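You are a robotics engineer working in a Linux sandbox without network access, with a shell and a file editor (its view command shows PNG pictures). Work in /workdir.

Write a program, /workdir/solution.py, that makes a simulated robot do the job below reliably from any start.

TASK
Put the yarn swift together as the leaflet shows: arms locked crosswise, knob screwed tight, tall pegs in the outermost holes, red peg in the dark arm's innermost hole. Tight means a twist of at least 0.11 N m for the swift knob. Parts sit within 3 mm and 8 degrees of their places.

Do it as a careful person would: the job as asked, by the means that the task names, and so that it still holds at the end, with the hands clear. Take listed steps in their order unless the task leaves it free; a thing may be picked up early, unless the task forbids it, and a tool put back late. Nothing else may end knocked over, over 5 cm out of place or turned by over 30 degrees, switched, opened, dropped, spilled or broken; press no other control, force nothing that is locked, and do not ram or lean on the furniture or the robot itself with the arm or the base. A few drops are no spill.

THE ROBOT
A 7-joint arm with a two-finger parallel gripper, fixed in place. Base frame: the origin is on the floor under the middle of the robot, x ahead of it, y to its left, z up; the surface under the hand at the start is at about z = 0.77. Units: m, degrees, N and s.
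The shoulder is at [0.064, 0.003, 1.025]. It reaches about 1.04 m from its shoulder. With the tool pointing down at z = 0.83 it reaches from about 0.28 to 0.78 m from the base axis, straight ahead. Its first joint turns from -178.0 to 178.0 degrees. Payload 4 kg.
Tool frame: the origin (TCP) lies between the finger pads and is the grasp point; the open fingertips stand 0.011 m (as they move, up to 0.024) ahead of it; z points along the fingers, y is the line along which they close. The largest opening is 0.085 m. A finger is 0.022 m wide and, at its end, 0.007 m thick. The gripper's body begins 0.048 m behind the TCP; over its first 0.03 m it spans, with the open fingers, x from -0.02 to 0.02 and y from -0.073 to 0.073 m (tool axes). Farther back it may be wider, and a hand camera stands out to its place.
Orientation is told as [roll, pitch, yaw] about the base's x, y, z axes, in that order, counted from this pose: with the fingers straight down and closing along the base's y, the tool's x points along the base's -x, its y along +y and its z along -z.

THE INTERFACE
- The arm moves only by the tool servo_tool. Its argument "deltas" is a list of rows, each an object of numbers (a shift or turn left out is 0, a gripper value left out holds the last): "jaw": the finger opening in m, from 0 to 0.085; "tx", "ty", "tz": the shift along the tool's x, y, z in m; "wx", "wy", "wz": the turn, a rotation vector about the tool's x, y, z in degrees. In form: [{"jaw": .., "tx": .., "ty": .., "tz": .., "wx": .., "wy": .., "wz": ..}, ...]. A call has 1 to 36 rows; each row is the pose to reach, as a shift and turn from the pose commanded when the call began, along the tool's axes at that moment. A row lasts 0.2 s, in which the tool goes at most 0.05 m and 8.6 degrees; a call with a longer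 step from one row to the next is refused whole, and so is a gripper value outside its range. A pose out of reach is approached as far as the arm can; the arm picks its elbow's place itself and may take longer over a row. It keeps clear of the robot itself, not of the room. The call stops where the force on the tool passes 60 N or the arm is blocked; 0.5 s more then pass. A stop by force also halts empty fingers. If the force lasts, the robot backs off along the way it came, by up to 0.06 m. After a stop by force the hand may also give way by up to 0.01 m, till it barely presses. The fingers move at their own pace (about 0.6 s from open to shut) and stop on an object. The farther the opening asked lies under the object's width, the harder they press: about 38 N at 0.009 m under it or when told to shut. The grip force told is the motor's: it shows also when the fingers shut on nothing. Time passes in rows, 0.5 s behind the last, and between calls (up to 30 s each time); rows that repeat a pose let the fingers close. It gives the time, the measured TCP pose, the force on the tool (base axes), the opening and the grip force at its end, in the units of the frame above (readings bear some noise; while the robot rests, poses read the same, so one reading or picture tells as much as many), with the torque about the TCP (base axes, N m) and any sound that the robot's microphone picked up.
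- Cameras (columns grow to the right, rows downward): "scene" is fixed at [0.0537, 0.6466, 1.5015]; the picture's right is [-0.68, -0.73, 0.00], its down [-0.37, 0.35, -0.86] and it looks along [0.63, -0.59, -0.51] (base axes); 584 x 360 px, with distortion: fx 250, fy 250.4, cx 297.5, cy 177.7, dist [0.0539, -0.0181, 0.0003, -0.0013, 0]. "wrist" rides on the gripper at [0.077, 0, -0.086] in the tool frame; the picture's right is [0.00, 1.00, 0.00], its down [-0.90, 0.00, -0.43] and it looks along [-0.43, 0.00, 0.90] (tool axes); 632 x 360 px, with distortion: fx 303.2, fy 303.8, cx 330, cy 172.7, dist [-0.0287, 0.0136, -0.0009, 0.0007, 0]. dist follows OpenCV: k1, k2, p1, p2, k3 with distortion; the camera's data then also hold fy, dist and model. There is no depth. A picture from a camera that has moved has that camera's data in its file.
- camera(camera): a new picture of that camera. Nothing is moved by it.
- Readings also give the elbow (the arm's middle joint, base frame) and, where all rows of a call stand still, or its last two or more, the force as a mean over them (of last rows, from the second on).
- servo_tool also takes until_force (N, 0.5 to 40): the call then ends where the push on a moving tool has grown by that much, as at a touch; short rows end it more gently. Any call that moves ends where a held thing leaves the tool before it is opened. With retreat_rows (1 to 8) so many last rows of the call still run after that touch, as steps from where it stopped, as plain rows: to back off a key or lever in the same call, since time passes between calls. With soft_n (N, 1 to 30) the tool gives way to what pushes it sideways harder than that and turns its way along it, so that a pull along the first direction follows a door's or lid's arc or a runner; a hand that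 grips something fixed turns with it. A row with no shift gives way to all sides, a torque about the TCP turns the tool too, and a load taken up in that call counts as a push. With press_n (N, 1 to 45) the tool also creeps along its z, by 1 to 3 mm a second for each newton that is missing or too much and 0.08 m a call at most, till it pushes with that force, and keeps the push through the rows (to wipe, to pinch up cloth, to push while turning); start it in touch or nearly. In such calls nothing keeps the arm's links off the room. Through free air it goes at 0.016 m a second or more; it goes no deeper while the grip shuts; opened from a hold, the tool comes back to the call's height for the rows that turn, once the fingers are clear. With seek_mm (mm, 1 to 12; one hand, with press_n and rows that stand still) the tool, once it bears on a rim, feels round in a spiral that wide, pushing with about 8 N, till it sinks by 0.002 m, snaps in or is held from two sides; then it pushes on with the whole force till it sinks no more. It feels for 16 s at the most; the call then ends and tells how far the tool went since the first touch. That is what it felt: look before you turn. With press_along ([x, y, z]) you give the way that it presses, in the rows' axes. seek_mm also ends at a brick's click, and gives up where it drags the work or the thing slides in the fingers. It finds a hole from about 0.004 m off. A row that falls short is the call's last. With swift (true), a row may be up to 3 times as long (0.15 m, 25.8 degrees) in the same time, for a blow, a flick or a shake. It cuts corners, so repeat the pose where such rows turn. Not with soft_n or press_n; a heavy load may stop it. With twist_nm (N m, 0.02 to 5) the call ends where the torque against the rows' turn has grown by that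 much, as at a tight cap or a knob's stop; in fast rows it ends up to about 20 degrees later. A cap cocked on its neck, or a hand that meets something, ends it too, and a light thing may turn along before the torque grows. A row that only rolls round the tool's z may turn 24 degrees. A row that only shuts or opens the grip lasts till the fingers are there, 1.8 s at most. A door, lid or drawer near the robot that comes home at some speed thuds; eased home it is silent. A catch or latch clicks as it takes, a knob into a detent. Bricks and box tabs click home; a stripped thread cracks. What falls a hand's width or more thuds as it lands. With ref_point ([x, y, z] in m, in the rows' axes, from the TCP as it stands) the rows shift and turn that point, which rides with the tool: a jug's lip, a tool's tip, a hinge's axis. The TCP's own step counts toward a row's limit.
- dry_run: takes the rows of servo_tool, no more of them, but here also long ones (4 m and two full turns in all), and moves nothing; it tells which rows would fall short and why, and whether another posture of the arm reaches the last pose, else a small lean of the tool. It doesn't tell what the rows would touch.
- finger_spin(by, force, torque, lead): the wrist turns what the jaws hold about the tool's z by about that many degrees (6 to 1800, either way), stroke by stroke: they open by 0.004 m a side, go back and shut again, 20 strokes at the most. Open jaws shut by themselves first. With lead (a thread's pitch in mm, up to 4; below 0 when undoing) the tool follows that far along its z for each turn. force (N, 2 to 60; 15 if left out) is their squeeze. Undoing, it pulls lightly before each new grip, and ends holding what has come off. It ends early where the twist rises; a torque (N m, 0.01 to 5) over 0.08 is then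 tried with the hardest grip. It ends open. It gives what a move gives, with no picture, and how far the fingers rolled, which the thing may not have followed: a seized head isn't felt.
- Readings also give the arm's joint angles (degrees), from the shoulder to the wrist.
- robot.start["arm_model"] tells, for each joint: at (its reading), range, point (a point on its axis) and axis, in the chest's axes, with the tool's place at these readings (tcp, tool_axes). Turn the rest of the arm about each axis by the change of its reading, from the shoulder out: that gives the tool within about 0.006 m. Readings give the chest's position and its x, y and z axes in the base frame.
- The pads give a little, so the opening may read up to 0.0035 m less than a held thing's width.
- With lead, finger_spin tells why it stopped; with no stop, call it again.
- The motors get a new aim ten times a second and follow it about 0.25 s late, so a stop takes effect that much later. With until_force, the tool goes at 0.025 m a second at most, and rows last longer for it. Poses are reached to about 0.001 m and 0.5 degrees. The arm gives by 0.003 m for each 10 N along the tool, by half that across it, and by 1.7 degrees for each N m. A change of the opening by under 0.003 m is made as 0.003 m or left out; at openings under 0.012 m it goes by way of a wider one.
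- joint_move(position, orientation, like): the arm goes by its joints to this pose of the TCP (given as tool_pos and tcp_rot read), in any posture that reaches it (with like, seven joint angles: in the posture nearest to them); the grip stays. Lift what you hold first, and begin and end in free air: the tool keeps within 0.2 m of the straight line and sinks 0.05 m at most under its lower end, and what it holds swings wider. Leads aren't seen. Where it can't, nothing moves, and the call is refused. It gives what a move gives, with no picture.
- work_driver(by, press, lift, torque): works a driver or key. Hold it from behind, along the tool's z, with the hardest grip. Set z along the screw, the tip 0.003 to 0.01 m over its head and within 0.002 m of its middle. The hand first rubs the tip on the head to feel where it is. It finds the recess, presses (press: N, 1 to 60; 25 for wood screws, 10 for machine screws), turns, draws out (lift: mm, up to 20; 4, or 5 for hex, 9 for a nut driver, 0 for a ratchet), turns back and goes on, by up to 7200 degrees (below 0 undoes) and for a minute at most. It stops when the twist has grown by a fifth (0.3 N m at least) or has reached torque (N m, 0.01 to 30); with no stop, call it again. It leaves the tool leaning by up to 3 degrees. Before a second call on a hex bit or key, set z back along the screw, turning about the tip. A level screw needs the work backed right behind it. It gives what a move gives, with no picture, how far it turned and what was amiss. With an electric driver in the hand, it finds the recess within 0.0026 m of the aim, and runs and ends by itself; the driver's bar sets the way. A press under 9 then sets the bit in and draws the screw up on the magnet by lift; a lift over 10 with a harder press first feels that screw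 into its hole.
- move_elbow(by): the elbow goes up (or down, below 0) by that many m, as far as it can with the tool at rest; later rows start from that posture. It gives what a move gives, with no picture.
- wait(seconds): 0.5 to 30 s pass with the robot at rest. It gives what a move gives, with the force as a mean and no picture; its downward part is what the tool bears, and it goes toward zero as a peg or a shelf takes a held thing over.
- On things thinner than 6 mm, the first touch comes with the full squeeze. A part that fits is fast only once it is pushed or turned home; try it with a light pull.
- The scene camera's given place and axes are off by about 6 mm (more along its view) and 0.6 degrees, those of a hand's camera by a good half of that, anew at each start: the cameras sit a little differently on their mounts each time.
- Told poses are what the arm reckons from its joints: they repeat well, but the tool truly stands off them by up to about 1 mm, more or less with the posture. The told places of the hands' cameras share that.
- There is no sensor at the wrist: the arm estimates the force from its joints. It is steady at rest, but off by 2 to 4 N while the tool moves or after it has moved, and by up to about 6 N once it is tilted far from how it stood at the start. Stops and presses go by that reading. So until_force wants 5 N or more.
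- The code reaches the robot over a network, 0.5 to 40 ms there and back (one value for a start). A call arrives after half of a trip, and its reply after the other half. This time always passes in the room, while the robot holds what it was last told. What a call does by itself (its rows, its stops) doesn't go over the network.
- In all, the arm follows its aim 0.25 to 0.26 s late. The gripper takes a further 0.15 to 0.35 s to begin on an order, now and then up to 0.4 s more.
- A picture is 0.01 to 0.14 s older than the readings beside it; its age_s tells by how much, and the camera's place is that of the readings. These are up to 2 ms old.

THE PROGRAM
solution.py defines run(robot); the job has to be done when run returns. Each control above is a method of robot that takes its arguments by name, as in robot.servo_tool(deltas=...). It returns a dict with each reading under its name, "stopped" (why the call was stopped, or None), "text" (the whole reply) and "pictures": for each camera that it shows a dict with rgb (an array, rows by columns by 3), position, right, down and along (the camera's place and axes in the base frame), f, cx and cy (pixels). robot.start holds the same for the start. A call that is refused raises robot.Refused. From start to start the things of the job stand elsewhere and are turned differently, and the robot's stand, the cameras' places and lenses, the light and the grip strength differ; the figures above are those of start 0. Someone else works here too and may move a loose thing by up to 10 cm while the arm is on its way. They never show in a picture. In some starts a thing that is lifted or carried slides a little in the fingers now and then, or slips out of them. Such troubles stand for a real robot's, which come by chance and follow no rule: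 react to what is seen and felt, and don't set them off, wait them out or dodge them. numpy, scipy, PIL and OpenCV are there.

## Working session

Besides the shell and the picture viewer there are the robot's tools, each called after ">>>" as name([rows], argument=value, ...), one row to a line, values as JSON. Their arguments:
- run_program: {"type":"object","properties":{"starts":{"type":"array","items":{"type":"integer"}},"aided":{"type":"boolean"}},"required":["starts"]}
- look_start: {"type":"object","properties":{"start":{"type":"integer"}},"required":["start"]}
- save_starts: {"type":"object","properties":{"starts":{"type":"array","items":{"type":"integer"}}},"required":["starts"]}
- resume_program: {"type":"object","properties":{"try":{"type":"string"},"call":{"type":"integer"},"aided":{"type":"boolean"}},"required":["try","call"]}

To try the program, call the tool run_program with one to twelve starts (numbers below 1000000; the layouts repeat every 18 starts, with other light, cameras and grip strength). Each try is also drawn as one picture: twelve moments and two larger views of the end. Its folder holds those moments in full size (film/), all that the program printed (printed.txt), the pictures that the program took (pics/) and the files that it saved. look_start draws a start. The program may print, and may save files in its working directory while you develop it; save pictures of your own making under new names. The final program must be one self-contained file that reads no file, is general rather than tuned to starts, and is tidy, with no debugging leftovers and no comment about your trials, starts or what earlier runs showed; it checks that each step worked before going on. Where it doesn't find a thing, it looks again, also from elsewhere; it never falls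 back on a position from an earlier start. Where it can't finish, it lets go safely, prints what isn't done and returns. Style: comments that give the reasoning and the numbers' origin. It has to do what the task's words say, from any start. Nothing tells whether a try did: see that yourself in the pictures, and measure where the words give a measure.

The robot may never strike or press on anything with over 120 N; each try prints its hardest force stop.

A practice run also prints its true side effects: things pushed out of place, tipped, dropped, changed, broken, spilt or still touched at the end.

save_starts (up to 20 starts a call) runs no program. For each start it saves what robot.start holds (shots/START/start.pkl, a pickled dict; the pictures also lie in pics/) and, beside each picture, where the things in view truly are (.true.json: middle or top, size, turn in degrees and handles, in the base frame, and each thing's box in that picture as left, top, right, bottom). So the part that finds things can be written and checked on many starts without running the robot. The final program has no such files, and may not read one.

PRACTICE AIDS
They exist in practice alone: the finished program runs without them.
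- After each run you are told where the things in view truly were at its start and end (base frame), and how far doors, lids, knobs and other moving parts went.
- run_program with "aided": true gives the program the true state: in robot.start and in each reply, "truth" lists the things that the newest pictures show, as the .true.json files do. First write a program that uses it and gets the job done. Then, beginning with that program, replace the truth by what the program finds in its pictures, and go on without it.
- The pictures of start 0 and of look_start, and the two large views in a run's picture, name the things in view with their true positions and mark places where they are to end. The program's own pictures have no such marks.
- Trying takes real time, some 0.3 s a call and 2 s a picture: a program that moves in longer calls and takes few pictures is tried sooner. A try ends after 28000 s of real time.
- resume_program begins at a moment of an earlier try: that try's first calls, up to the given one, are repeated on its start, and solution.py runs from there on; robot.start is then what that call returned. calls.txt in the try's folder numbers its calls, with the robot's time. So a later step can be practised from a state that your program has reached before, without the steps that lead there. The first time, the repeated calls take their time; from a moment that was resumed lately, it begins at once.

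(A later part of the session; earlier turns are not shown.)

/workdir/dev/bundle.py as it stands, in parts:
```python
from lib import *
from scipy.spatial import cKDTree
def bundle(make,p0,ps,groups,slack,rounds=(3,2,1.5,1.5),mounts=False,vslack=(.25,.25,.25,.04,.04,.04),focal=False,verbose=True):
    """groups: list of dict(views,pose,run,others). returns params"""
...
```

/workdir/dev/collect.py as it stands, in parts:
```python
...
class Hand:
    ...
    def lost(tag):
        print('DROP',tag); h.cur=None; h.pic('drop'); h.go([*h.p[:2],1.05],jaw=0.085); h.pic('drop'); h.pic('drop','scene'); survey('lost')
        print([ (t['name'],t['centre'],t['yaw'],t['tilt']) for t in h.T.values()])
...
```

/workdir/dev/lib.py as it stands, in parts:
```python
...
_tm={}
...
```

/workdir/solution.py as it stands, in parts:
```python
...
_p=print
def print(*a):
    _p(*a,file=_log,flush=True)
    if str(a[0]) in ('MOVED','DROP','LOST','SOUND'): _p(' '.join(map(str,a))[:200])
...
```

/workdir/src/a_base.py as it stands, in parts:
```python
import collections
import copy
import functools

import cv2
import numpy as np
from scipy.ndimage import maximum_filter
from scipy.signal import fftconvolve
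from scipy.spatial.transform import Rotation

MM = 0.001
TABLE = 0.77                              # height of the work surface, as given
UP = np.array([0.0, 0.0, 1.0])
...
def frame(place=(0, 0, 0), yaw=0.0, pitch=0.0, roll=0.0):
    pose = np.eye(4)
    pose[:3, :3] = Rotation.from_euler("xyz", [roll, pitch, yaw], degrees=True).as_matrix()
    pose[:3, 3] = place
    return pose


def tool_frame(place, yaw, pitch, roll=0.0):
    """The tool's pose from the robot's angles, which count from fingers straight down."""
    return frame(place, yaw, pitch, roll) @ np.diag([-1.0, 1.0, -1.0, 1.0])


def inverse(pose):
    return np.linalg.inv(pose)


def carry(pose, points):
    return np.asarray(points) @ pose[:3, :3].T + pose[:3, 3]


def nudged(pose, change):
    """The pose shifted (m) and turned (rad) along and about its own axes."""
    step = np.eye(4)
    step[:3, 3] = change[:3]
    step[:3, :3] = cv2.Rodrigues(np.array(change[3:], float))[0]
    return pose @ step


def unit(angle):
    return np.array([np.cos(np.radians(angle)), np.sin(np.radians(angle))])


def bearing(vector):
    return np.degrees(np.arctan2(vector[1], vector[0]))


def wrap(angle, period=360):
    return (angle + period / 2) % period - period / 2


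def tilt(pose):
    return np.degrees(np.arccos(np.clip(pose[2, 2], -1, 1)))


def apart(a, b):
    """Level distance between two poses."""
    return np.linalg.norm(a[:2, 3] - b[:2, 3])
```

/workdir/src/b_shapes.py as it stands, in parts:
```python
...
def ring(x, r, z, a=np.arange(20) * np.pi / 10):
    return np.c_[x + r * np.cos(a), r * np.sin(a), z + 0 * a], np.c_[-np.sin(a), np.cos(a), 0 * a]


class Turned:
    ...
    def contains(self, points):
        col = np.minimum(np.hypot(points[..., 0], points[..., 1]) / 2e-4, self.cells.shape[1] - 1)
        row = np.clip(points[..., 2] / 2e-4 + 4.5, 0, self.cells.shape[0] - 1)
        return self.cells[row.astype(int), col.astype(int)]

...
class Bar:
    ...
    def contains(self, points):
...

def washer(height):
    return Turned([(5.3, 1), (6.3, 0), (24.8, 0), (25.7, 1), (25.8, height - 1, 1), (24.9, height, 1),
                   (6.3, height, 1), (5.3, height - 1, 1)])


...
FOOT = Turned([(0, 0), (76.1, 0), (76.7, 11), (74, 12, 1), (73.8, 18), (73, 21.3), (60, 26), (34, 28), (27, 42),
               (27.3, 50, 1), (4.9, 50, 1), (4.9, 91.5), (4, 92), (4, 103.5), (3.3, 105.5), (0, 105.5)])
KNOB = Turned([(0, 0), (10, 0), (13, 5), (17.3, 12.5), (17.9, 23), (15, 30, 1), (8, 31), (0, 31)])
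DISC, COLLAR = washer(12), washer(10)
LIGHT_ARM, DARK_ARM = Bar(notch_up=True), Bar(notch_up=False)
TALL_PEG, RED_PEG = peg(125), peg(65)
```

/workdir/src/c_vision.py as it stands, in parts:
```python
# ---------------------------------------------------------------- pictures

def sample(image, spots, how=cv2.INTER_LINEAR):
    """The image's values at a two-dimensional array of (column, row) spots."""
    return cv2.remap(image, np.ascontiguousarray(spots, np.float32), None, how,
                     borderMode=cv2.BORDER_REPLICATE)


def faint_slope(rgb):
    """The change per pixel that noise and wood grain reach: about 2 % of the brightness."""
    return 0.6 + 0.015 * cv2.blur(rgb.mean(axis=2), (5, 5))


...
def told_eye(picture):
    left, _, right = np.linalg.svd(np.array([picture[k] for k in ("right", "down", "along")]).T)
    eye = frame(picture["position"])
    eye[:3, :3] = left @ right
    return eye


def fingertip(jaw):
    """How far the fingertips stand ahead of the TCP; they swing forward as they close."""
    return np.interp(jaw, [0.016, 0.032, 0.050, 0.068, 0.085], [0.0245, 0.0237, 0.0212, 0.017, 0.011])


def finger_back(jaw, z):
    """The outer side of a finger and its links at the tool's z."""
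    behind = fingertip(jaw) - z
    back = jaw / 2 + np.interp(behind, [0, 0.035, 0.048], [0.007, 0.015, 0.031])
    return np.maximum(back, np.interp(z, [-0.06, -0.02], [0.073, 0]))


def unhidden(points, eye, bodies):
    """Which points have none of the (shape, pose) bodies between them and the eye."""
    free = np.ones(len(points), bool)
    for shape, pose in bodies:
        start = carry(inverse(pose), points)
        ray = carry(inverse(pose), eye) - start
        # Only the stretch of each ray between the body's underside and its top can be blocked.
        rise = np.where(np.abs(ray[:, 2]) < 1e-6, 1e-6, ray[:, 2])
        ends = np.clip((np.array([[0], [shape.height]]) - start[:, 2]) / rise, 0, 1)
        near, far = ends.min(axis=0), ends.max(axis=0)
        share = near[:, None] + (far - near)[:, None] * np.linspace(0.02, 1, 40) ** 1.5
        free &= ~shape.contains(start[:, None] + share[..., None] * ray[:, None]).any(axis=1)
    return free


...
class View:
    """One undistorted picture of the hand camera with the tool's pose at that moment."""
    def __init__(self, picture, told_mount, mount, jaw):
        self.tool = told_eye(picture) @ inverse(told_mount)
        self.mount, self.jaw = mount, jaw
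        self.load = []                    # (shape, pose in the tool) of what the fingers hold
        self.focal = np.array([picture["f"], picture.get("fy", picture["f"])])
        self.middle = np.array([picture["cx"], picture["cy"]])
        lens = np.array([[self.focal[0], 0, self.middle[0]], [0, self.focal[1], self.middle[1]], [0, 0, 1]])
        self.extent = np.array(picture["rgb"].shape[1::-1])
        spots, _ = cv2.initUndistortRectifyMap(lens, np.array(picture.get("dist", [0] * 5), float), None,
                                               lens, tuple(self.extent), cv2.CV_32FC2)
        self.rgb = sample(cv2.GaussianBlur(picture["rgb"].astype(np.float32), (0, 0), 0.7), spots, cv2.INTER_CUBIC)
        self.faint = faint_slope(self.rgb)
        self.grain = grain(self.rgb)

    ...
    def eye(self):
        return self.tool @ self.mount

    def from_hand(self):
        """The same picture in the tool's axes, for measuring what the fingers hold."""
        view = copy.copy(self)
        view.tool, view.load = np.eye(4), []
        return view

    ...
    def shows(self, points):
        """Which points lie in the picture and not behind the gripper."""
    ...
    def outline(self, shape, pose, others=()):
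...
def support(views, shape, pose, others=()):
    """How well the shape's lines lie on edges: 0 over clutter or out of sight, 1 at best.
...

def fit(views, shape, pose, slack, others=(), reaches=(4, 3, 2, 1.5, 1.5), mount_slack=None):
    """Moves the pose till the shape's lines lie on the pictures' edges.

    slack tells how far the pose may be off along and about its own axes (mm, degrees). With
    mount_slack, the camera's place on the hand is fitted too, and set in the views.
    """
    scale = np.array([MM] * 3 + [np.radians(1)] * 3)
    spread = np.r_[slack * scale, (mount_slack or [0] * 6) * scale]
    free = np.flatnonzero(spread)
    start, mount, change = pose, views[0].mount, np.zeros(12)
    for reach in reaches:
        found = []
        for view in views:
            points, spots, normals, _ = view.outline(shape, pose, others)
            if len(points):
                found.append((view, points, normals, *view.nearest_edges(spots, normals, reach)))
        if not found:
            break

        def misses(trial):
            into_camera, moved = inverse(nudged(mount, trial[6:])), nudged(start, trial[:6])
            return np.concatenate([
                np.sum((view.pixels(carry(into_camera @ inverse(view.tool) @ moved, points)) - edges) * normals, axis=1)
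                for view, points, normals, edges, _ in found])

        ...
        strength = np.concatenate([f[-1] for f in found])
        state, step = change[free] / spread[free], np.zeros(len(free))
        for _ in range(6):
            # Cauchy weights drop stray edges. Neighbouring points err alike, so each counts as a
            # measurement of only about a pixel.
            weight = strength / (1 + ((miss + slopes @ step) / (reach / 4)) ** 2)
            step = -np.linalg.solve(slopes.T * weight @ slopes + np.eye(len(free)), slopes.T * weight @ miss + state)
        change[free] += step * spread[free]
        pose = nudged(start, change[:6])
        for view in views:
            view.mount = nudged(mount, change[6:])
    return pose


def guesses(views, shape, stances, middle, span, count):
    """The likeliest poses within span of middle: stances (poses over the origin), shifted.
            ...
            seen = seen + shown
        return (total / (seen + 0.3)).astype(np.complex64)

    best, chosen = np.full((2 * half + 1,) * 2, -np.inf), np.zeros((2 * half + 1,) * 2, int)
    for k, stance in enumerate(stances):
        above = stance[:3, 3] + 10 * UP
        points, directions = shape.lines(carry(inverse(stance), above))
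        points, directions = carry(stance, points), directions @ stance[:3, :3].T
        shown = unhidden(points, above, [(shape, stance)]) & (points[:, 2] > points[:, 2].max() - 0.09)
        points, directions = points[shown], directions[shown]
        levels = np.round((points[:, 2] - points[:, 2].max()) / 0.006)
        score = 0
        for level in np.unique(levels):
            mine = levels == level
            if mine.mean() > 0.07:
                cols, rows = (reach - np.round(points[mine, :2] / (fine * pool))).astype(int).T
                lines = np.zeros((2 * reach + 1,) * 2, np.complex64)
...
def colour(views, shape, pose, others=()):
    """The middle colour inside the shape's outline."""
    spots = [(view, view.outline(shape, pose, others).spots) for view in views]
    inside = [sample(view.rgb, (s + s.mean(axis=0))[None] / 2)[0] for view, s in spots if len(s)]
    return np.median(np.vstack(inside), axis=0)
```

```bash
cd /workdir; python - <<'E'
import re
a=open('src/a_base.py').read()
a=a.replace("import copy\nimport functools\n","import copy\nimport dataclasses\nimport functools\nimport itertools\n")
a=a.replace("from scipy.spatial.transform import Rotation","from scipy.spatial import cKDTree\nfrom scipy.spatial.transform import Rotation")
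a=a.replace('''def unit(angle):''','''def raised(pose, by):
    return frame(by * UP) @ pose


def unit(angle):''')
open('src/a_base.py','w').write(a)
b=open('src/b_shapes.py').read()
b=b.replace('''def washer(height):''','''class Stack:
    """Several (shape, pose) members that move as one, upright about z."""

    AXIS = 2

    def __init__(self, members):
        self.members = members
        self.radius = max(shape.radius for shape, _ in members)
        self.height = max(pose[2, 3] + shape.height for shape, pose in members)

    def lines(self, eye):
        pieces = [(pose, *shape.lines(carry(inverse(pose), eye))) for shape, pose in self.members]
        return (np.vstack([carry(pose, points) for pose, points, _ in pieces]),
                np.vstack([directions @ pose[:3, :3].T for pose, _, directions in pieces]))


def solids(bodies):
    """The (shape, pose) bodies with each stack taken apart."""
    return [(member, pose @ place) for shape, pose in bodies
            for member, place in getattr(shape, "members", [(shape, np.eye(4))])]


@functools.cache
def filling(shape):
    """Points about 6 mm apart that fill the shape, for judging clearance."""
    level = np.arange(0, shape.radius, 6 * MM)
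    level = np.r_[-level[:0:-1], level]
    heights = np.linspace(MM, shape.height - MM, int(shape.height / (6 * MM)) + 1)
    grid = np.stack(np.meshgrid(level, level, heights), axis=-1).reshape(-1, 3)
    return grid[shape.contains(grid)]


def washer(height):''')
open('src/b_shapes.py','w').write(b)
c=open('src/c_vision.py').read()
c=c.replace("    for shape, pose in bodies:\n        start = carry","    for shape, pose in solids(bodies):\n        start = carry")
c=c.replace("def fit(views, shape, pose, slack, others=(), reaches=(4, 3, 2, 1.5, 1.5), mount_slack=None):","def fit(views, shape, pose, slack, others=(), reaches=(4, 3, 2, 1.5, 1.5), axes=None, mount_slack=None):")
c=c.replace("""    slack tells how far the pose may be off along and about its own axes (mm, degrees). With
    mount_slack, the camera's place on the hand is fitted too, and set in the views.""","""    slack tells how far the pose may be off along and about the axes, by default its own (mm,
    degrees). With mount_slack, the camera's place on the hand is fitted too, and set in the views.""")
c=c.replace("    start, mount, change = pose, views[0].mount, np.zeros(12)\n","    axes = pose if axes is None else axes\n    start, mount, change = inverse(axes) @ pose, views[0].mount, np.zeros(12)\n")
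c=c.replace("nudged(start, trial[:6])","nudged(axes, trial[:6]) @ start").replace("pose = nudged(start, change[:6])","pose = nudged(axes, change[:6]) @ start")
c=c.replace(" & (points[:, 2] > points[:, 2].max() - 0.09)","")
c=c.replace('''    """The middle colour inside the shape's outline."""
    spots = [(view, view.outline(shape, pose, others).spots) for view in views]
    inside = [sample(view.rgb, (s + s.mean(axis=0))[None] / 2)[0] for view, s in spots if len(s)]
''','''    """The middle colour inside the shape's outline, as a share of the picture's brighter parts."""
    spots = [(view, view.outline(shape, pose, others).spots) for view in views]
    inside = [sample(view.rgb, (s + s.mean(axis=0))[None] / 2)[0] / view.bright for view, s in spots if len(s)]
''')
c=c.replace("        self.faint = faint_slope(self.rgb)\n","        self.bright = np.percentile(self.rgb.mean(axis=2), 75)\n        self.faint = faint_slope(self.rgb)\n")
open('src/c_vision.py','w').write(c)
E
cat > src/d_hand.py <<'E'
# ---------------------------------------------------------------- the arm and its hand

SHOULDER = np.array([0.064, 0.003, 1.025])


class Setback(Exception):
    """A step did not work out. It may be tried again after a fresh look."""


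def outward(place):
    """The yaw that has the camera on the side away from the robot and the last joint in mid-range."""
    return bearing(place) + 180


def angles(pose):
    """A tool pose's place, yaw, pitch and roll. The yaw is counted so that the last joint never winds up."""
    roll, pitch, yaw = Rotation.from_matrix(pose[:3, :3] * [-1, 1, -1]).as_euler("xyz", degrees=True)
    middle = outward(pose[:3, 3])
    return np.r_[pose[:3, 3], middle + wrap(yaw - middle), pitch, roll]


def route(corners, step):
    """Tool poses from the first corner through the others, no more than step and 7.5 degrees apart."""
    poses = []
    for start, goal in zip(corners, corners[1:]):
        here, run = angles(start), angles(goal) - angles(start)
        if abs(wrap(run[3])) < 20:
            run[3] = wrap(run[3])
        count = int(max(np.linalg.norm(run[:3]) / step, np.linalg.norm(run[3:]) / 7.5)) + 1
        poses += [tool_frame(q[:3], *q[3:]) for q in np.linspace(here, here + run, count + 1)[1:]]
    return poses


def within_reach(pose):
    """The pose, shifted level till the arm reaches it.

    By the arm's model the wrist lies 0.31 m behind the TCP and at most 0.735 m from the shoulder;
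    0.015 m of that is spared, and the wrist is kept 0.22 m off the first joint's axis.
    """
    wrist = pose[:3, 3] - 0.31 * pose[:3, 2] - SHOULDER
    out = np.linalg.norm(wrist[:2])
    allowed = np.clip(out, 0.22, np.sqrt(0.72 ** 2 - wrist[2] ** 2))
    return frame([*wrist[:2] * (allowed / out - 1), 0]) @ pose


def hand_points(jaw):
    """Points on the outside of the fingers, the wrist and the camera, in the tool's axes."""
    fingers = [(x, side * y, z)
               for z in np.arange(fingertip(jaw), -0.09, -0.01) for side in (-1, 1)
               for x in np.array([-1, 1]) * np.interp(z, [-0.048, -0.02], [0.02, 0.011])
               for y in np.linspace(jaw / 2, finger_back(jaw, z), 3)]
    wrist = [ring(0, 0.045, z)[0] for z in np.arange(-0.07, -0.31, -0.03)]
    camera = list(itertools.product((0.05, 0.065, 0.08, 0.095), (-0.02, 0, 0.02), (-0.07, -0.1)))
    return np.vstack([fingers, *wrist, camera])


class Hand:
    """Moves the tool to poses in the base frame, and knows what it holds."""

    def __init__(self, robot):
        self.robot = robot
        self.held = self.grip = None      # the part in the fingers, and its pose in the tool
        self.read(robot.start)
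        self.mount = self.told_mount = inverse(self.pose) @ told_eye(robot.start["pictures"]["wrist"])

    def read(self, reply):
        """Takes in a reply's readings, and returns why the call was stopped."""
        roll, pitch, yaw = reply["tcp_rot"]
        self.aim = self.pose = tool_frame(reply["tool_pos"], yaw, pitch, roll)
        self.jaw, self.joints = reply["gripper_width"], reply["joint angles"]
        if self.held and self.jaw < self.held.width - 5 * MM:
            lost, self.held = self.held, None
            raise Setback(f"the {lost.name} slipped out of the fingers")
        return reply.get("stopped")

    def go(self, *goals, step=0.035, jaw=None, rest=1, **stops):
        """Moves through the goals, and tells whether it got there without being stopped."""
        poses = route([self.aim, *goals], step) if goals else [self.aim]
        poses += poses[-1:] * rest
        for first in range(0, len(poses), 20):      # 20 rows turn by less than a half turn
            batch, rows = poses[first:first + 20], []
            for pose in batch:
                move = inverse(self.aim) @ pose
                numbers = np.r_[move[:3, 3], Rotation.from_matrix(move[:3, :3]).as_rotvec(degrees=True)]
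                rows.append(dict(zip(("tx", "ty", "tz", "wx", "wy", "wz"), numbers.tolist())))
            if jaw is not None:
                rows[0]["jaw"] = float(jaw)
            reply = self.robot.servo_tool(deltas=rows, **stops)
            if self.read(reply) or "out of reach" in reply["text"]:
                return False
            # Rows count from the commanded pose, which isn't told. It is reckoned along, and drawn a
            # third of the way to the measured pose, so that neither drift nor joint friction takes over.
            error = inverse(batch[-1]) @ self.pose
            self.aim = nudged(batch[-1], np.r_[error[:3, 3], Rotation.from_matrix(error[:3, :3]).as_rotvec()] / 3)
        return True

    def move(self, *goals, **options):
        """A move that should meet nothing."""
        if not self.go(*goals, **options):
            raise Setback("the arm was stopped on its way")

    def unwind(self):
        """Brings the arm into the posture with the elbow up and the wrist's joints in mid-range."""
        place = [0.45, np.clip(self.pose[1, 3], -0.15, 0.15), 1.12]
        self.go(frame(place - self.pose[:3, 3]) @ self.pose, jaw=0.085)
        self.read(self.robot.joint_move(position=[0.45, 0, 1.12], orientation=[0, 0, 180], like=[0, 15, 0, 85, 0, 80, 0]))

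    def lift_elbow(self):
        """The elbow sinks sideways over long ways, which costs reach; the third joint shows it."""
        if abs(self.joints[2]) > 25:
            self.read(self.robot.move_elbow(by=0.3))

    def look(self):
        view = View(self.robot.camera(camera="wrist")["pictures"]["wrist"], self.told_mount, self.mount, self.jaw)
        if self.held:
            self.measure_grip(view.from_hand())
            view.load = [(self.held.shape, self.grip)]
        return view

    def measure_grip(self, view):
        """Finds the held part between the pads, where it can only slide along them and turn about their normal."""
        shape = self.held.shape
        slides = [(0, 0), (0, -4), (0, 4), (0, -9), (0, 9), (4, 0), (4, -4), (4, 4), (9, 0)]      # mm, degrees
        found = []
        for down, turn in slides:
            start = nudged(np.eye(4), [0, 0, down * MM, 0, np.radians(turn), 0]) @ self.grip
            grip = fit([view], shape, start, [1.5, 0.5, 1.5, 0.3, 2, 0.5], reaches=(6, 4, 2, 1.5), axes=np.eye(4))
            found.append((support([view], shape, grip) - 0.03 * bool(down or turn), grip))
        score, grip = max(found, key=lambda f: f[0])
        if score > SEEN:
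            self.grip = grip


E
cat > src/e_bench.py <<'E'
# ---------------------------------------------------------------- the things on the table

BOARD, REST = 0.026, 0.020                # heights of the peg board and of the arms' rest
HUB, SPINDLE_TIP, ARMS_TOP = 0.050, 0.1055, 0.080


@dataclasses.dataclass(eq=False)
class Part:
    """A piece of the swift. Heights are those of its underside over the table, in m."""

    name: str
    shape: object
    looks_right: object                   # a test of its red, green and blue
    laid_out: float                       # its height where it waits
    width: float = 0.0                    # what the gripper reads when it holds it
    pinch: float = 0.0                    # where the fingertips end, over its underside
    pitch: float = 0.0                    # the tool's pitch for holding it
    seated: float = 0.0                   # its height in the finished swift
    entry: float = SPINDLE_TIP            # its height as it meets the spindle or its hole
    let_go: float = 0.0                   # how far over its seat it is released
    pose: object = None                   # where it was last seen, while it is loose
    seat: object = None                   # its pose in the swift's axes, once it is in place

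    @property
    def is_arm(self):
        return isinstance(self.shape, Bar)

    @property
    def is_peg(self):
        return self.shape in (TALL_PEG, RED_PEG)


def parts_in_order():
    """The parts in the leaflet's order. The colour limits lie midway between the parts that could be mixed up.

    Pegs are released 3.5 mm high, because one that is pressed onto the springy arm sets the others
    rattling; the knob stands 7 mm high on the top of its thread. A tall peg is held with the
    camera tipped low, from where its pin shows.
    """
    arm = dict(laid_out=REST, width=0.032, pinch=0.001, seated=0.062)
    pin = dict(laid_out=BOARD - 0.017, width=0.016, seated=ARMS_TOP - 0.017, entry=ARMS_TOP, let_go=0.0035)
    return [
        Part("brass disc", DISC, lambda r, g, b: b < 0.72 * g, BOARD, 0.051, 0.002, seated=HUB),
        Part("light arm", LIGHT_ARM, lambda r, g, b: r + g + b > 1.5, **arm),
        Part("dark arm", DARK_ARM, lambda r, g, b: r + g + b < 2.7, **arm),
        Part("white collar", COLLAR, lambda r, g, b: b > 0.72 * g, BOARD, 0.051, 0.002, seated=ARMS_TOP),
        Part("knob", KNOB, lambda r, g, b: g > 1.3 * r, BOARD, 0.036, 0.0065, seated=0.0915, let_go=0.007),
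        *[Part("tall peg", TALL_PEG, lambda r, g, b: 0.5 * r < g < 1.3 * r, pinch=0.07, pitch=-18, **pin) for _ in range(4)],
        Part("red peg", RED_PEG, lambda r, g, b: g < 0.5 * r, pinch=0.031, **pin)]


def vantage(spot, height):
    """A tool pose from which the camera looks down at the spot.

    The camera looks straight down at a pitch of 25 degrees, 0.04 m beyond and 0.11 m over the TCP.
    The hand stays within 0.6 m of the robot, short of what stands at the back of the table.
    """
    out, way = np.linalg.norm(spot), unit(bearing(spot))
    stand = np.clip(out - 0.04, 0.33, 0.6)
    pitch = 22 + np.degrees(np.arctan2(out - 0.04 - stand, height + 0.11 - TABLE))
    return within_reach(tool_frame([*stand * way, height], outward(spot), np.clip(pitch, 0, 45)))


class Bench:
    """Knows where the things are, keeps that up to date, and steers the hand clear of them."""

    def __init__(self, hand):
        self.hand = hand
        self.parts = parts_in_order()
        # The foot with all that sits on it. Its x runs along the light arm.
        self.swift = Part("foot", FOOT, lambda r, g, b: True, 0.0)
        self.backdrop = np.zeros((0, 3))

    def loose(self):
        return [part for part in self.parts if part.seat is None and part is not self.hand.held]

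    def set_seat(self, part, seat):
        part.seat, part.pose = seat, None
        self.swift.shape = Stack([(FOOT, np.eye(4))] + [(p.shape, p.seat) for p in self.parts if p.seat is not None])

    def bodies(self, but=None):
        return [(p.shape, p.pose) for p in [self.swift, *self.loose()] if p.pose is not None and p is not but]

    def mark_backdrop(self):
        """The leaflet leans back behind the foot, about an arm's length from the spindle: keep out of there."""
        side, up = (a.ravel() for a in np.meshgrid(np.arange(-0.3, 0.3, 0.01), np.arange(0, 0.28, 0.008)))
        self.backdrop = self.swift.pose[:3, 3] + np.c_[0.21 + 0.7 * up, side, up]

    # -- moving among the things

    def crowding(self, points, but=None):
        """A function that tells how near points that ride with the tool come to things, summed over tool poses."""
        things = [carry(pose, filling(shape)) for shape, pose in solids(self.bodies(but))]
        tree = cKDTree(np.vstack([self.backdrop, *things]))

        def measure(poses):
            gaps, _ = tree.query(np.vstack([carry(pose, points) for pose in poses]), distance_upper_bound=0.05)
            return np.sum(np.exp(-gaps / 0.007))
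        return measure

    def travel(self, goal, jaw=None):
        """Goes up, across and down to the goal: as low as is clear, drawing back first where that helps."""
        hand = self.hand
        points = hand_points(max(hand.jaw, jaw or 0))
        if hand.held:
            points = np.vstack([points, carry(hand.grip, filling(hand.held.shape)[::3])])
        crowding, ways = self.crowding(points), []
        start, lowest = hand.aim, max(hand.aim[2, 3], goal[2, 3])
        for climb, back in itertools.product(np.arange(0, max(1.13 - lowest, 0.01), 0.02), (0, 0.06, 0.12)):
            up, over = (raised(pose, lowest + climb - pose[2, 3]) for pose in (start, goal))
            drawn = frame([min(goal[0, 3] - start[0, 3], 0) - back, 0, 0]) @ up if back else up
            way = [within_reach(pose) for pose in route([start, up, drawn, over, goal], 0.03)]
            ways.append((crowding(way) + 10 * climb + 3 * back, way))
        hand.move(*min(ways, key=lambda w: w[0])[1], jaw=jaw)

    def look_from(self, pose):
        self.travel(pose, jaw=None if self.hand.held else 0.085)
        return self.hand.look()

    # -- finding the things

    def settle(self, part, views, pose):
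        """Fits the part near the pose, and returns how well it matches there, and the pose."""
        others = self.bodies(but=part)
        lean = 0.7 if part.is_peg else 0.0        # pegs have some play in their holes
        height = 0.3 if part is self.swift else 1
        pose = fit(views, part.shape, pose, [3, 3, height, lean, lean, 2], others, reaches=(6, 4, 2, 1.5))
        score = support(views, part.shape, pose, others)
        if score < SEEN or not part.looks_right(*colour(views, part.shape, pose, others)):
            score = 0
        return score, pose

    def follow(self, part, view):
        """Brings the part's pose up to date; it must still be about where it was."""
        score, pose = self.settle(part, [view], part.pose)
        if not score:
            raise Setback(f"the {part.name} is no longer where it was")
        part.pose = pose

    def candidates(self, part, views, middle, span):
        """(score, pose) for each place near middle where the part may be, the best first."""
        yaws = np.arange(-90, 90, 1.5) if part.shape.radius > 0.2 else [0]
        levels = [part.laid_out] if part.is_peg else {part.laid_out, 0.0}
        found = []
        for level in levels:
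            stances = [frame([0, 0, TABLE + level], yaw) for yaw in yaws]
            found += [self.settle(part, views, pose) for pose in guesses(views, part.shape, stances, middle, span, 12)]
        taken = [pose for _, pose in self.bodies(but=part)]
        return sorted((f for f in found if f[0] and all(apart(f[1], pose) > 0.025 for pose in taken)), key=lambda f: -f[0])

    def find(self, things):
        """Finds the things anew: from high above first, then each likely place from close by."""
        before = self.swift.pose
        for part in things:
            part.pose = None
        # Three pictures cover the table within reach; the later rounds look from other places.
        for out, bearings in ((0.62, (-30, 0, 32)), (0.42, (55, 18, -18, -55)), (0.72, (-45, -15, 15, 45))):
            self.hand.lift_elbow()
            wide = [self.look_from(vantage(out * unit(b), 1.12)) for b in bearings]
            close = []
            for part in things:
                if part.pose is None:
                    self.confirm(part, self.candidates(part, wide, np.array([0.55, 0.0]), 0.6), close)
            if all(part.pose is not None for part in things):
                break
        if self.swift.pose is not None and before is not None and (before[:3, 0] @ self.swift.pose[:3, 0]) < 0:
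            self.swift.pose = self.swift.pose @ frame(yaw=180)      # the cross looks alike after a half turn
        missing = [part.name for part in things if part.pose is None]
        if missing:
            raise Setback(f"the {missing[0]} is nowhere to be seen")

    def confirm(self, part, leads, close):
        """Checks the leads on pairs of close pictures, which also tell the height; close keeps the pairs."""
        for _, lead in leads[:4]:
            spot = lead[:2, 3]
            views = next((views for middle, views in close if np.linalg.norm(middle - spot) < 0.1), None)
            if views is None:
                views = [self.look_from(vantage(spot + side * unit(outward(spot) + 90), 1.0)) for side in (0.05, -0.05)]
                close.append((spot, views))
            found = self.candidates(part, views, spot, 0.12)
            if found and found[0][0] > SURE:
                part.pose = found[0][1]
                return

    def calibrate(self):
        """Finds the camera's true place on the hand from five pictures of the foot from different sides."""
        spot, foot = self.swift.pose[:2, 3], self.swift.pose
        views = []
        for height, turn, pitch in ((0.23, 0, 0), (0.16, 0, 18), (0.155, -110, 0), (0.155, 0, 0), (0.155, 110, 0)):
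            self.hand.move(tool_frame([*spot, TABLE + height], outward(spot) + turn, pitch))
            views.append(self.hand.look())
        # The slacks are the errors given for the told camera, with some to spare.
        foot = fit(views, FOOT, foot, [5, 5, 0, 0, 0, 0], reaches=(10, 8, 6, 4, 3, 2, 1.5, 1.5),
                   mount_slack=[4, 4, 6, 0.4, 0.4, 0.4])
        if min(support([view], FOOT, foot) for view in views) < SURE:
            raise Setback("the foot is no longer where it was")
        self.hand.mount, self.swift.pose = views[0].mount, foot


E
python - <<'E'
c=open('/workdir/src/c_vision.py').read()
c=c.replace("# ---------------------------------------------------------------- pictures\n\n","""# ---------------------------------------------------------------- pictures

# Support (see below) of 0.5 to 0.9 is usual for a part that is there, and under 0.3 for a bare place.
SEEN, SURE = 0.35, 0.45


""")
open('/workdir/src/c_vision.py','w').write(c)
E
```

```text
(no output)
```

```bash
cd /workdir; cat > src/f_job.py <<'E'
# ---------------------------------------------------------------- the job

PLAY = 0.018                              # how much wider than a part the fingers open
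TIGHT = 0.2                               # N m: well over the 0.11 asked, about what the foot holds against
THREAD = 1.25                             # the spindle's pitch, mm


def grasp(part, yaw, pitch):
    """The tool's pose for holding a part that stands or lies level.

    An arm is taken 36 mm from its middle, so that the camera sees its bore and the fingers end up
    beside the other arm. A pitched finger's corner hangs lower, which the last term makes up for.
    """
    bite = min((part.shape.height - part.pinch) / 2, 0.016)
    height = part.pinch + bite + 0.011 * abs(np.sin(np.radians(pitch)))
    spot = part.pose[:3, 3] + [*0.036 * part.is_arm * unit(yaw), height]
    return nudged(tool_frame(spot, yaw, pitch), [0, 0, bite - fingertip(part.width), 0, 0, 0])


def clear_of(part):
    """How far the hand rises till its fingertips are well over the part."""
    return max(part.shape.height - part.pinch + 0.02, 0.055)


class Job:
    def __init__(self, robot):
        self.robot = robot
        self.hand = Hand(robot)
        self.bench = Bench(self.hand)
        self.swift = self.bench.swift
        self.disc, self.light_arm, self.dark_arm, self.collar, self.knob, *self.pegs = self.bench.parts
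        self.calibrated = self.tight = False

    def work(self):
        """Does whatever is still to do, from the way things stand."""
        if not self.calibrated:
            self.hand.unwind()
            self.bench.find([self.swift])
            self.bench.calibrate()
            self.bench.mark_backdrop()
            self.calibrated = True
        if not self.hand.held:
            self.bench.find([self.swift, *self.bench.loose()])
        for part in self.bench.parts:
            while part.seat is None:
                if not self.hand.held:
                    # Of like parts, the one nearest to the swift stands at the free end of their row.
                    alike = [p for p in self.bench.loose() if p.shape is part.shape]
                    self.pick(min(alike, key=lambda p: apart(p.pose, self.swift.pose)))
                self.put(self.hand.held)
            if part is self.knob and not self.tight:
                self.tighten()
        self.inspect()

    def awkwardness(self, part):
        """A function that rates a tool pose at the part: by things near the hand, reach, and the wrist's turn."""
        crowding = self.bench.crowding(hand_points(part.width + PLAY), but=[part])

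        def rate(pose):
            poses = [pose, raised(pose, clear_of(part))]
            turn = abs(angles(pose)[3] - outward(pose[:3, 3]))
            short = max(apart(p, within_reach(p)) for p in poses)
            return crowding(poses) + short / MM + turn / 500 + max(turn - 155, 0)
        return rate

    # -- picking up

    def pick(self, part):
        hand, bench = self.hand, self.bench
        hand.lift_elbow()
        yaws = bearing(part.pose[:3, 0]) + np.arange(0, 360, 180 if part.is_arm else 10)
        rate = self.awkwardness(part)
        # Pitching the fingers away from the robot adds reach, so it is done only where needed.
        choices = [(grasp(part, yaw, part.pitch + more), more / 6) for yaw in yaws for more in (0, 8, 16)]
        hold = inverse(part.pose) @ min(choices, key=lambda c: rate(c[0]) + c[1])[0]
        bench.travel(raised(part.pose @ hold, clear_of(part)), jaw=part.width + PLAY)
        bench.follow(part, hand.look())
        hand.move(raised(part.pose @ hold, clear_of(part)), part.pose @ hold, step=0.02, until_force=10)
        bench.follow(part, hand.look())
        if apart(hand.pose, part.pose @ hold) > 1.5 * MM:
            hand.move(part.pose @ hold)
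        hand.go(jaw=0, rest=2)
        if abs(hand.jaw - part.width) > 4 * MM:
            raise Setback(f"the fingers did not close on the {part.name}")
        hand.held, hand.grip = part, inverse(hand.pose) @ part.pose
        hand.move(raised(hand.aim, 0.04), step=0.015)

    # -- putting in place

    def seats(self, part):
        """The poses, in the swift's axes, that would do for the part."""
        if part.is_arm:
            return [frame(part.seated * UP, yaw + 90 * (part is self.dark_arm)) for yaw in (0, 180)]
        spots = [np.zeros(2)]
        if part.shape is RED_PEG:
            spots = [Bar.HOLES[3] * unit(yaw) for yaw in (90, 270)]
        elif part.shape is TALL_PEG:
            # The far holes come first, so that no peg is carried over another.
            taken = [p.seat[:2, 3] for p in self.pegs if p.seat is not None]
            free = [spot for spot in (Bar.HOLES[-1] * unit(yaw) for yaw in range(0, 360, 90))
                    if all(np.linalg.norm(spot - other) > 0.01 for other in taken)]
            spots = [max(free, key=lambda spot: apart(self.swift.pose @ frame([*spot, 0]), part.pose))]
        return [frame([*spot, part.seated], yaw) for spot in spots for yaw in range(0, 360, 10)]

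    def lay_out_cross(self):
        """Chooses the cross's bearing: near the diagonal, where it needs least depth, and clear of the waiting parts."""
        cross = np.vstack([carry(frame(0.06 * UP, yaw), filling(LIGHT_ARM)[::9]) for yaw in (0, 90)])
        crowding = self.bench.crowding(cross, but=[self.swift, self.dark_arm], scale=0.02)
        place = self.swift.pose[:3, 3]
        yaw = min(range(20, 71, 2), key=lambda yaw: crowding([frame(place, yaw)]) + ((yaw - 45) / 20) ** 2)
        self.swift.pose = frame(place, yaw)

    def sight(self, part, seat, views):
        """Where the seat is now. The arms have play on the spindle, so a hole is found by its own arm."""
        if not part.is_peg:
            return self.swift.pose @ seat
        arm = self.light_arm if abs(seat[0, 3]) > abs(seat[1, 3]) else self.dark_arm
        pose = fit(views, arm.shape, self.swift.pose @ arm.seat, [0.5, 0.5, 0.3, 0.3, 0.2, 1], self.bench.bodies(but=[arm]))
        return pose @ inverse(arm.seat) @ seat

    def put(self, part):
        hand, bench = self.hand, self.bench
        if part is self.light_arm:
            self.lay_out_cross()
        rate = self.awkwardness(part)
        seat = min(self.seats(part), key=lambda seat: rate(self.swift.pose @ seat @ inverse(hand.grip)))
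        goal, depth = self.swift.pose @ seat, part.entry - part.seated

        def holding(height):
            return raised(goal, height) @ inverse(hand.grip)

        # The part and its seat are measured in one picture, till they are in line within a third
        # of the 2 mm that the chamfers make up for.
        bench.travel(holding(depth + 0.035))
        for _ in range(4):
            view = hand.look()
            bench.follow(self.swift, view)
            goal = self.sight(part, seat, [view])
            if np.linalg.norm((hand.pose @ hand.grip - raised(goal, depth + 0.004))[:3, 3]) < 1.2 * MM:
                break
            hand.move(holding(depth + 0.004), step=0.015)
        hand.go(holding(depth + 0.003), holding(part.let_go - MM), step=0.004, until_force=7)
        hand.look()
        if (hand.pose @ hand.grip - goal)[2, 3] > part.let_go + 2.5 * MM:
            raise Setback(f"the {part.name} did not go down to its seat")
        self.release(part)
        if part is self.knob:
            bench.set_seat(part, seat)
            return
        hand.move(raised(hand.aim, clear_of(part)), step=0.02)
        part.pose = None
        if not self.sits(part, seat, [hand.look()]):
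            raise Setback(f"the {part.name} is not in its place")
        bench.set_seat(part, seat)

    def release(self, part):
        self.hand.held = None
        self.hand.go(jaw=part.width + PLAY, rest=2)

    def sits(self, part, seat, views):
        """Whether the pictures show the part in that seat, by a margin within the 3 mm and 8 degrees allowed."""
        goal, others = self.sight(part, seat, views), self.bench.bodies(but=[part])
        pose = fit(views, part.shape, goal, [1, 1, 3, 1, 1, 1], others, reaches=(8, 5, 3, 2, 1.5))
        return (support(views, part.shape, pose, others) > SEEN and tilt(pose) < 5
                and np.linalg.norm((pose - goal)[:3, 3]) < 2.5 * MM)

    # -- the knob

    def tighten(self):
        """Screws the knob down with the tool on the spindle's axis; it takes about six turns."""
        hand, knob = self.hand, self.knob
        knob.pose = raised(self.swift.pose @ knob.seat, knob.let_go)
        for _ in range(6):
            hand.move(grasp(knob, outward(knob.pose[:3, 3]), 0), step=0.01)
            stopped = hand.read(self.robot.finger_spin(by=1000, force=15, torque=TIGHT, lead=THREAD))
            knob.pose = raised(knob.pose, hand.pose[2, 3] - grasp(knob, 0, 0)[2, 3])
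            if stopped:
                break
        hand.go(jaw=knob.width + PLAY)
        hand.move(raised(hand.aim, clear_of(knob)), step=0.02)
        hand.move(vantage(self.swift.pose[:2, 3], 1.0))
        view = hand.look()
        self.bench.follow(self.swift, view)
        if not (stopped and "torque asked" in stopped and self.sits(knob, knob.seat, [view])):
            raise Setback("the knob is not tight")
        self.tight = True

    # -- the end

    def inspect(self):
        spot = self.swift.pose[:2, 3]
        views = [self.bench.look_from(vantage(spot * share, 1.1)) for share in (1.15, 0.8)]
        self.bench.follow(self.swift, *views)
        for part in self.pegs:
            if not self.sits(part, part.seat, views):
                self.bench.set_seat(part, None)
                raise Setback(f"a {part.name} has left its hole")

    def back_off(self):
        hand = self.hand
        if not hand.held:
            hand.go(jaw=min(hand.jaw + PLAY, 0.085), rest=2)
        hand.go(within_reach(raised(hand.aim, max(0.99 - hand.aim[2, 3], 0))), step=0.015)


def run(robot):
    job = Job(robot)
    for _ in range(6):
        try:
            job.work()
            print("The swift is put together.")
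            return
        except Setback as setback:
            print(f"Setback: {setback}.")
            job.back_off()
E
python - <<'E'
p='/workdir/src/e_bench.py'; e=open(p).read()
e=e.replace('''    def bodies(self, but=None):
        return [(p.shape, p.pose) for p in [self.swift, *self.loose()] if p.pose is not None and p is not but]
''','''    def bodies(self, but=()):
        """(shape, pose) of each thing whose place is known."""
        known = [(p.shape, p.pose) for p in self.loose() if p.pose is not None and p not in but]
        if self.swift.pose is not None and self.swift not in but:
            known += [(FOOT, self.swift.pose)]
            known += [(p.shape, self.swift.pose @ p.seat) for p in self.parts if p.seat is not None and p not in but]
        return known
''')
e=e.replace("def crowding(self, points, but=None):","def crowding(self, points, but=(), scale=0.007):").replace("solids(self.bodies(but))","self.bodies(but)")
e=e.replace("distance_upper_bound=0.05)","distance_upper_bound=7 * scale)").replace("np.exp(-gaps / 0.007)","np.exp(-gaps / scale)")
e=e.replace("self.bodies(but=part)","self.bodies(but=[part])")
e=e.replace("def follow(self, part, view):","def follow(self, part, *views):").replace("self.settle(part, [view], part.pose)","self.settle(part, views, part.pose)")
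open(p,'w').write(e)
E
cat > dev/hooks.py <<'E'


# ======== dev hooks ========
import pickle as _pk, time as _tm, traceback as _tb
np.set_printoptions(precision=2,suppress=True,linewidth=250)
_log=open('log.txt','w'); _S={'truth':[],'t':0,'n':0,'calls':0}
def _L(*a): print(f"[{_S['t']:6.1f} c{_S['calls']} p{_S['n']-1}]",*a,file=_log,flush=True)
_N={'foot':'swift foot','brass disc':'brass bearing disc','light arm':'light swift arm','dark arm':'dark swift arm','white collar':'white collar','knob':'swift knob','tall peg':'tall swift peg','red peg':'short red peg'}
def _err(part,pose):
    c=carry(pose,[0,0,(0.1055 if part.name=='foot' else part.shape.height)/2]); T=[t for t in _S['truth'] if t['name']==_N[part.name]]
    if not T: return 'no truth'
    t=min(T,key=lambda t:np.linalg.norm(c-t['centre'])); s=f"err {np.round((c-t['centre'])*1000,1)} tilt {tilt(pose):.1f}/{t['tilt']}"
    if part.is_arm: s+=f" yaw {wrap(bearing(pose[:3,0])-t['yaw'],180):.1f}"
    return s
class _Proxy:
    def __init__(s,r): s._r=r; s.start=r.start; s.Refused=r.Refused; s.last=r.start; s.rec=[]
    def __getattr__(s,k):
        def f(**kw):
            r=getattr(s._r,k)(**kw); _S['calls']+=1; _S['t']=r.get('time',_S['t'])
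            if k=='camera':
                tr=r.get('truth',[]); tr=tr['things'] if isinstance(tr,dict) else tr; _S['truth']=[t for t in tr if 'size' in t]
                _pk.dump({**{a:b for a,b in s.last.items() if a!='pictures'},**r},open(f"{_S['n']:03d}_p.pkl",'wb')); _S['n']+=1
            else:
                s.last=r
                if r.get('stopped') or 'heard' in r['text'] or 'out of reach' in r['text'] or k!='servo_tool':
                    std=('time','tool_pos','tcp_rot','force','moment','gripper_w','grip_force','joint','elbow','chest','truth','mean f','stopped:')
                    _L('CALL',k,r.get('stopped'),r.get('tool_pos'),r.get('force'),r.get('gripper_width'),[l[:150] for l in r['text'].split('\n') if not l.startswith(std)])
            return r
        return f
def _wrap(cls,name,after=None,before=None):
    g=getattr(cls,name)
    def f(self,*a,**k):
        if before: before(self,*a,**k)
        r=g(self,*a,**k)
        if after: after(self,r,*a,**k)
        return r
    setattr(cls,name,f)
_sup=support; _last=[0,0]
def support(*a,**k):
    _last[0]=_sup(*a,**k); return _last[0]
_fit=fit
def fit(*a,**k):
    _last[1]=_fit(*a,**k); return _last[1]
def _mg(h,r,v):
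    _L('  grip',h.held.name,f'{_sup([v],h.held.shape,h.grip):.2f}',_err(h.held,h.pose@h.grip),'w',h.jaw,'in tool',np.round(h.grip[:3,3]*1000,1))
_wrap(Hand,'measure_grip',_mg)
_fo=Bench.follow
def _follow(b,part,*v):
    old=part.pose
    try: _fo(b,part,*v)
    finally: _L('  follow',part.name,f'{_last[0]:.2f}',_err(part,part.pose),'moved',f'{apart(old,part.pose)*1000:.1f} {wrap(bearing(part.pose[:3,0])-bearing(old[:3,0])):.1f}')
Bench.follow=_follow
_wrap(Bench,'candidates',lambda b,r,part,v,m,span:_L('  cand',part.name,len(v),span,' | '.join(f"{s:.2f} {np.round(p[:3,3],3).tolist()} v{colour(v,part.shape,p,b.bodies([part])).sum():.1f}" for s,p in r[:3]),_err(part,r[0][1]) if r else ''))
def _cal(b,r): _L('calibrated',_err(b.swift,b.swift.pose),np.round((b.hand.mount-b.hand.told_mount)[:3,3]*1000,1)); np.save('mount.npy',np.array([b.hand.told_mount,b.hand.mount]))
_wrap(Bench,'calibrate',_cal)
_wrap(Bench,'travel',lambda b,r,goal,jaw=None:_L('  at',np.round(angles(goal),3).tolist()))
_wrap(Job,'pick',before=lambda j,p:_L('PICK',p.name,np.round(p.pose[:3,3],3).tolist()))
_wrap(Job,'put',before=lambda j,p:_L('PUT',p.name))
_wrap(Job,'lay_out_cross',lambda j,r:_L('cross',bearing(j.swift.pose[:3,0])))
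_wrap(Job,'sits',lambda j,r,part,seat,v:_L('  sits',part.name,r,f'{_last[0]:.2f}',_err(part,_last[1]),'off nominal',np.round((_last[1]-j.swift.pose@seat)[:3,3]*1000,1)))
_si=Setback.__init__
def _sinit(s,*a): _L('SETBACK',*a); _si(s,*a)
Setback.__init__=_sinit
_run=run
def run(robot):
    t=_tm.process_time(); p=_Proxy(robot)
    try: _run(p)
    except Exception: _L(_tb.format_exc()); raise
    finally: _L('END cpu',_tm.process_time()-t)
E
cat > dev/build.sh <<'E'
#!/bin/bash
cd /workdir; cat src/[a-z]_*.py > solution.py
[ "$1" = dev ] && cat dev/hooks.py >> solution.py
[ -n "$2" ] && cat $2 >> solution.py
python -m py_compile solution.py && wc -l solution.py
E
chmod +x dev/build.sh; sed -i 's/\[a-d\]_/[a-z]_/' dev/lib.py; dev/build.sh dev
```

```text
1091 solution.py
```

>>> run_program(starts=[0,1], aided=true)

```text
start 0: the program ran to its end; ended at 292 s after 126 calls; force stops 0; side effects: sw arm low is still touched; picture: runs/016_start0/film.png
truly, at the start (base frame, m): swift foot middle [0.438, -0.022, 0.823], turned -76.0 degrees; brass bearing disc middle [0.521, 0.398, 0.802], turned -85.0 degrees; light swift arm middle [0.672, -0.38, 0.799], turned -1.0 degrees; dark swift arm middle [0.674, -0.314, 0.799], turned -1.0 degrees; white collar middle [0.528, 0.31, 0.801], turned -85.0 degrees; tall swift peg middle [0.376, 0.417, 0.842], turned -85.0 degrees; tall swift peg middle [0.38, 0.368, 0.842], turned -85.0 degrees; tall swift peg middle [0.384, 0.318, 0.842], turned -85.0 degrees; tall swift peg middle [0.388, 0.268, 0.842], turned -85.0 degrees; short red peg middle [0.445, 0.408, 0.812], turned -85.0 degrees; swift knob middle [0.452, 0.328, 0.811], turned -85.0 degrees; yarn swift leaflet middle [0.839, -0.001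, 0.903], turned -99.0 degrees; peg board middle [0.47, 0.35, 0.783], turned -85.0 degrees
truly, at the end (base frame, m): swift foot middle [0.438, -0.022, 0.823], turned -76.0 degrees; brass bearing disc middle [0.438, -0.022, 0.826], turned -135.0 degrees; light swift arm middle [0.44, -0.021, 0.975], turned 46.0 degrees; dark swift arm middle [0.674, -0.314, 0.799], turned -1.0 degrees; white collar middle [0.528, 0.31, 0.801], turned -85.0 degrees; tall swift peg middle [0.376, 0.417, 0.842], turned -85.0 degrees; tall swift peg middle [0.38, 0.368, 0.842], turned -85.0 degrees; tall swift peg middle [0.384, 0.318, 0.842], turned -85.0 degrees; tall swift peg middle [0.388, 0.268, 0.842], turned -85.0 degrees; short red peg middle [0.445, 0.408, 0.812], turned -85.0 degrees; swift knob middle [0.452, 0.328, 0.811], turned -85.0 degrees; yarn swift leaflet middle [0.839, -0.001, 0.903], turned -99.0 degrees
Setback: the light arm did not go down to its seat.
Setback: the light arm did not go down to its seat.
Setback: the light arm did not go down to its seat.
Setback: the light arm did not go down to its seat.
Setback: the light arm did not go down to its seat.
Setback: the light arm did not go down to its seat.

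start 1: the program ran to its end; ended at 258 s after 109 calls; force stops 0; side effects: sw bush is still touched; picture: runs/016_start1/film.png
truly, at the start (base frame, m): swift foot middle [0.59, 0.051, 0.823], turned -88.0 degrees; brass bearing disc middle [0.635, 0.379, 0.802], turned -90.0 degrees; light swift arm middle [0.662, -0.372, 0.799], turned -18.0 degrees; dark swift arm middle [0.682, -0.309, 0.799], turned -18.0 degrees; white collar middle [0.635, 0.291, 0.801], turned -90.0 degrees; tall swift peg middle [0.492, 0.41, 0.842], turned -90.0 degrees; tall swift peg middle [0.492, 0.36, 0.842], turned -90.0 degrees; tall swift peg middle [0.492, 0.31, 0.842], turned -90.0 degrees; tall swift peg middle [0.492, 0.26, 0.842], turned -90.0 degrees; short red peg middle [0.56, 0.395, 0.812], turned -90.0 degrees; swift knob middle [0.56, 0.315, 0.811], turned -90.0 degrees; peg board middle [0.58, 0.335, 0.783], turned -90.0 degrees
truly, at the end (base frame, m): swift foot middle [0.59, 0.051, 0.823], turned -88.0 degrees; brass bearing disc middle [0.592, 0.05, 0.973], turned -26.0 degrees; light swift arm middle [0.662, -0.372, 0.799], turned -18.0 degrees; dark swift arm middle [0.682, -0.309, 0.799], turned -18.0 degrees; white collar middle [0.635, 0.291, 0.801], turned -90.0 degrees; tall swift peg middle [0.492, 0.41, 0.842], turned -90.0 degrees; tall swift peg middle [0.492, 0.36, 0.842], turned -90.0 degrees; tall swift peg middle [0.492, 0.31, 0.842], turned -90.0 degrees; tall swift peg middle [0.492, 0.26, 0.842], turned -90.0 degrees; short red peg middle [0.56, 0.395, 0.812], turned -90.0 degrees; swift knob middle [0.56, 0.315, 0.811], turned -90.0 degrees; peg board middle [0.58, 0.335, 0.783], turned -90.0 degrees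; yarn swift leaflet middle [0.958, 0.011, 0.903], turned -93.0 degrees
Setback: the brass disc did not go down to its seat.
Setback: the brass disc did not go down to its seat.
Setback: the brass disc did not go down to its seat.
Setback: the brass disc did not go down to its seat.
Setback: the brass disc did not go down to its seat.
Setback: the brass disc did not go down to its seat.
```

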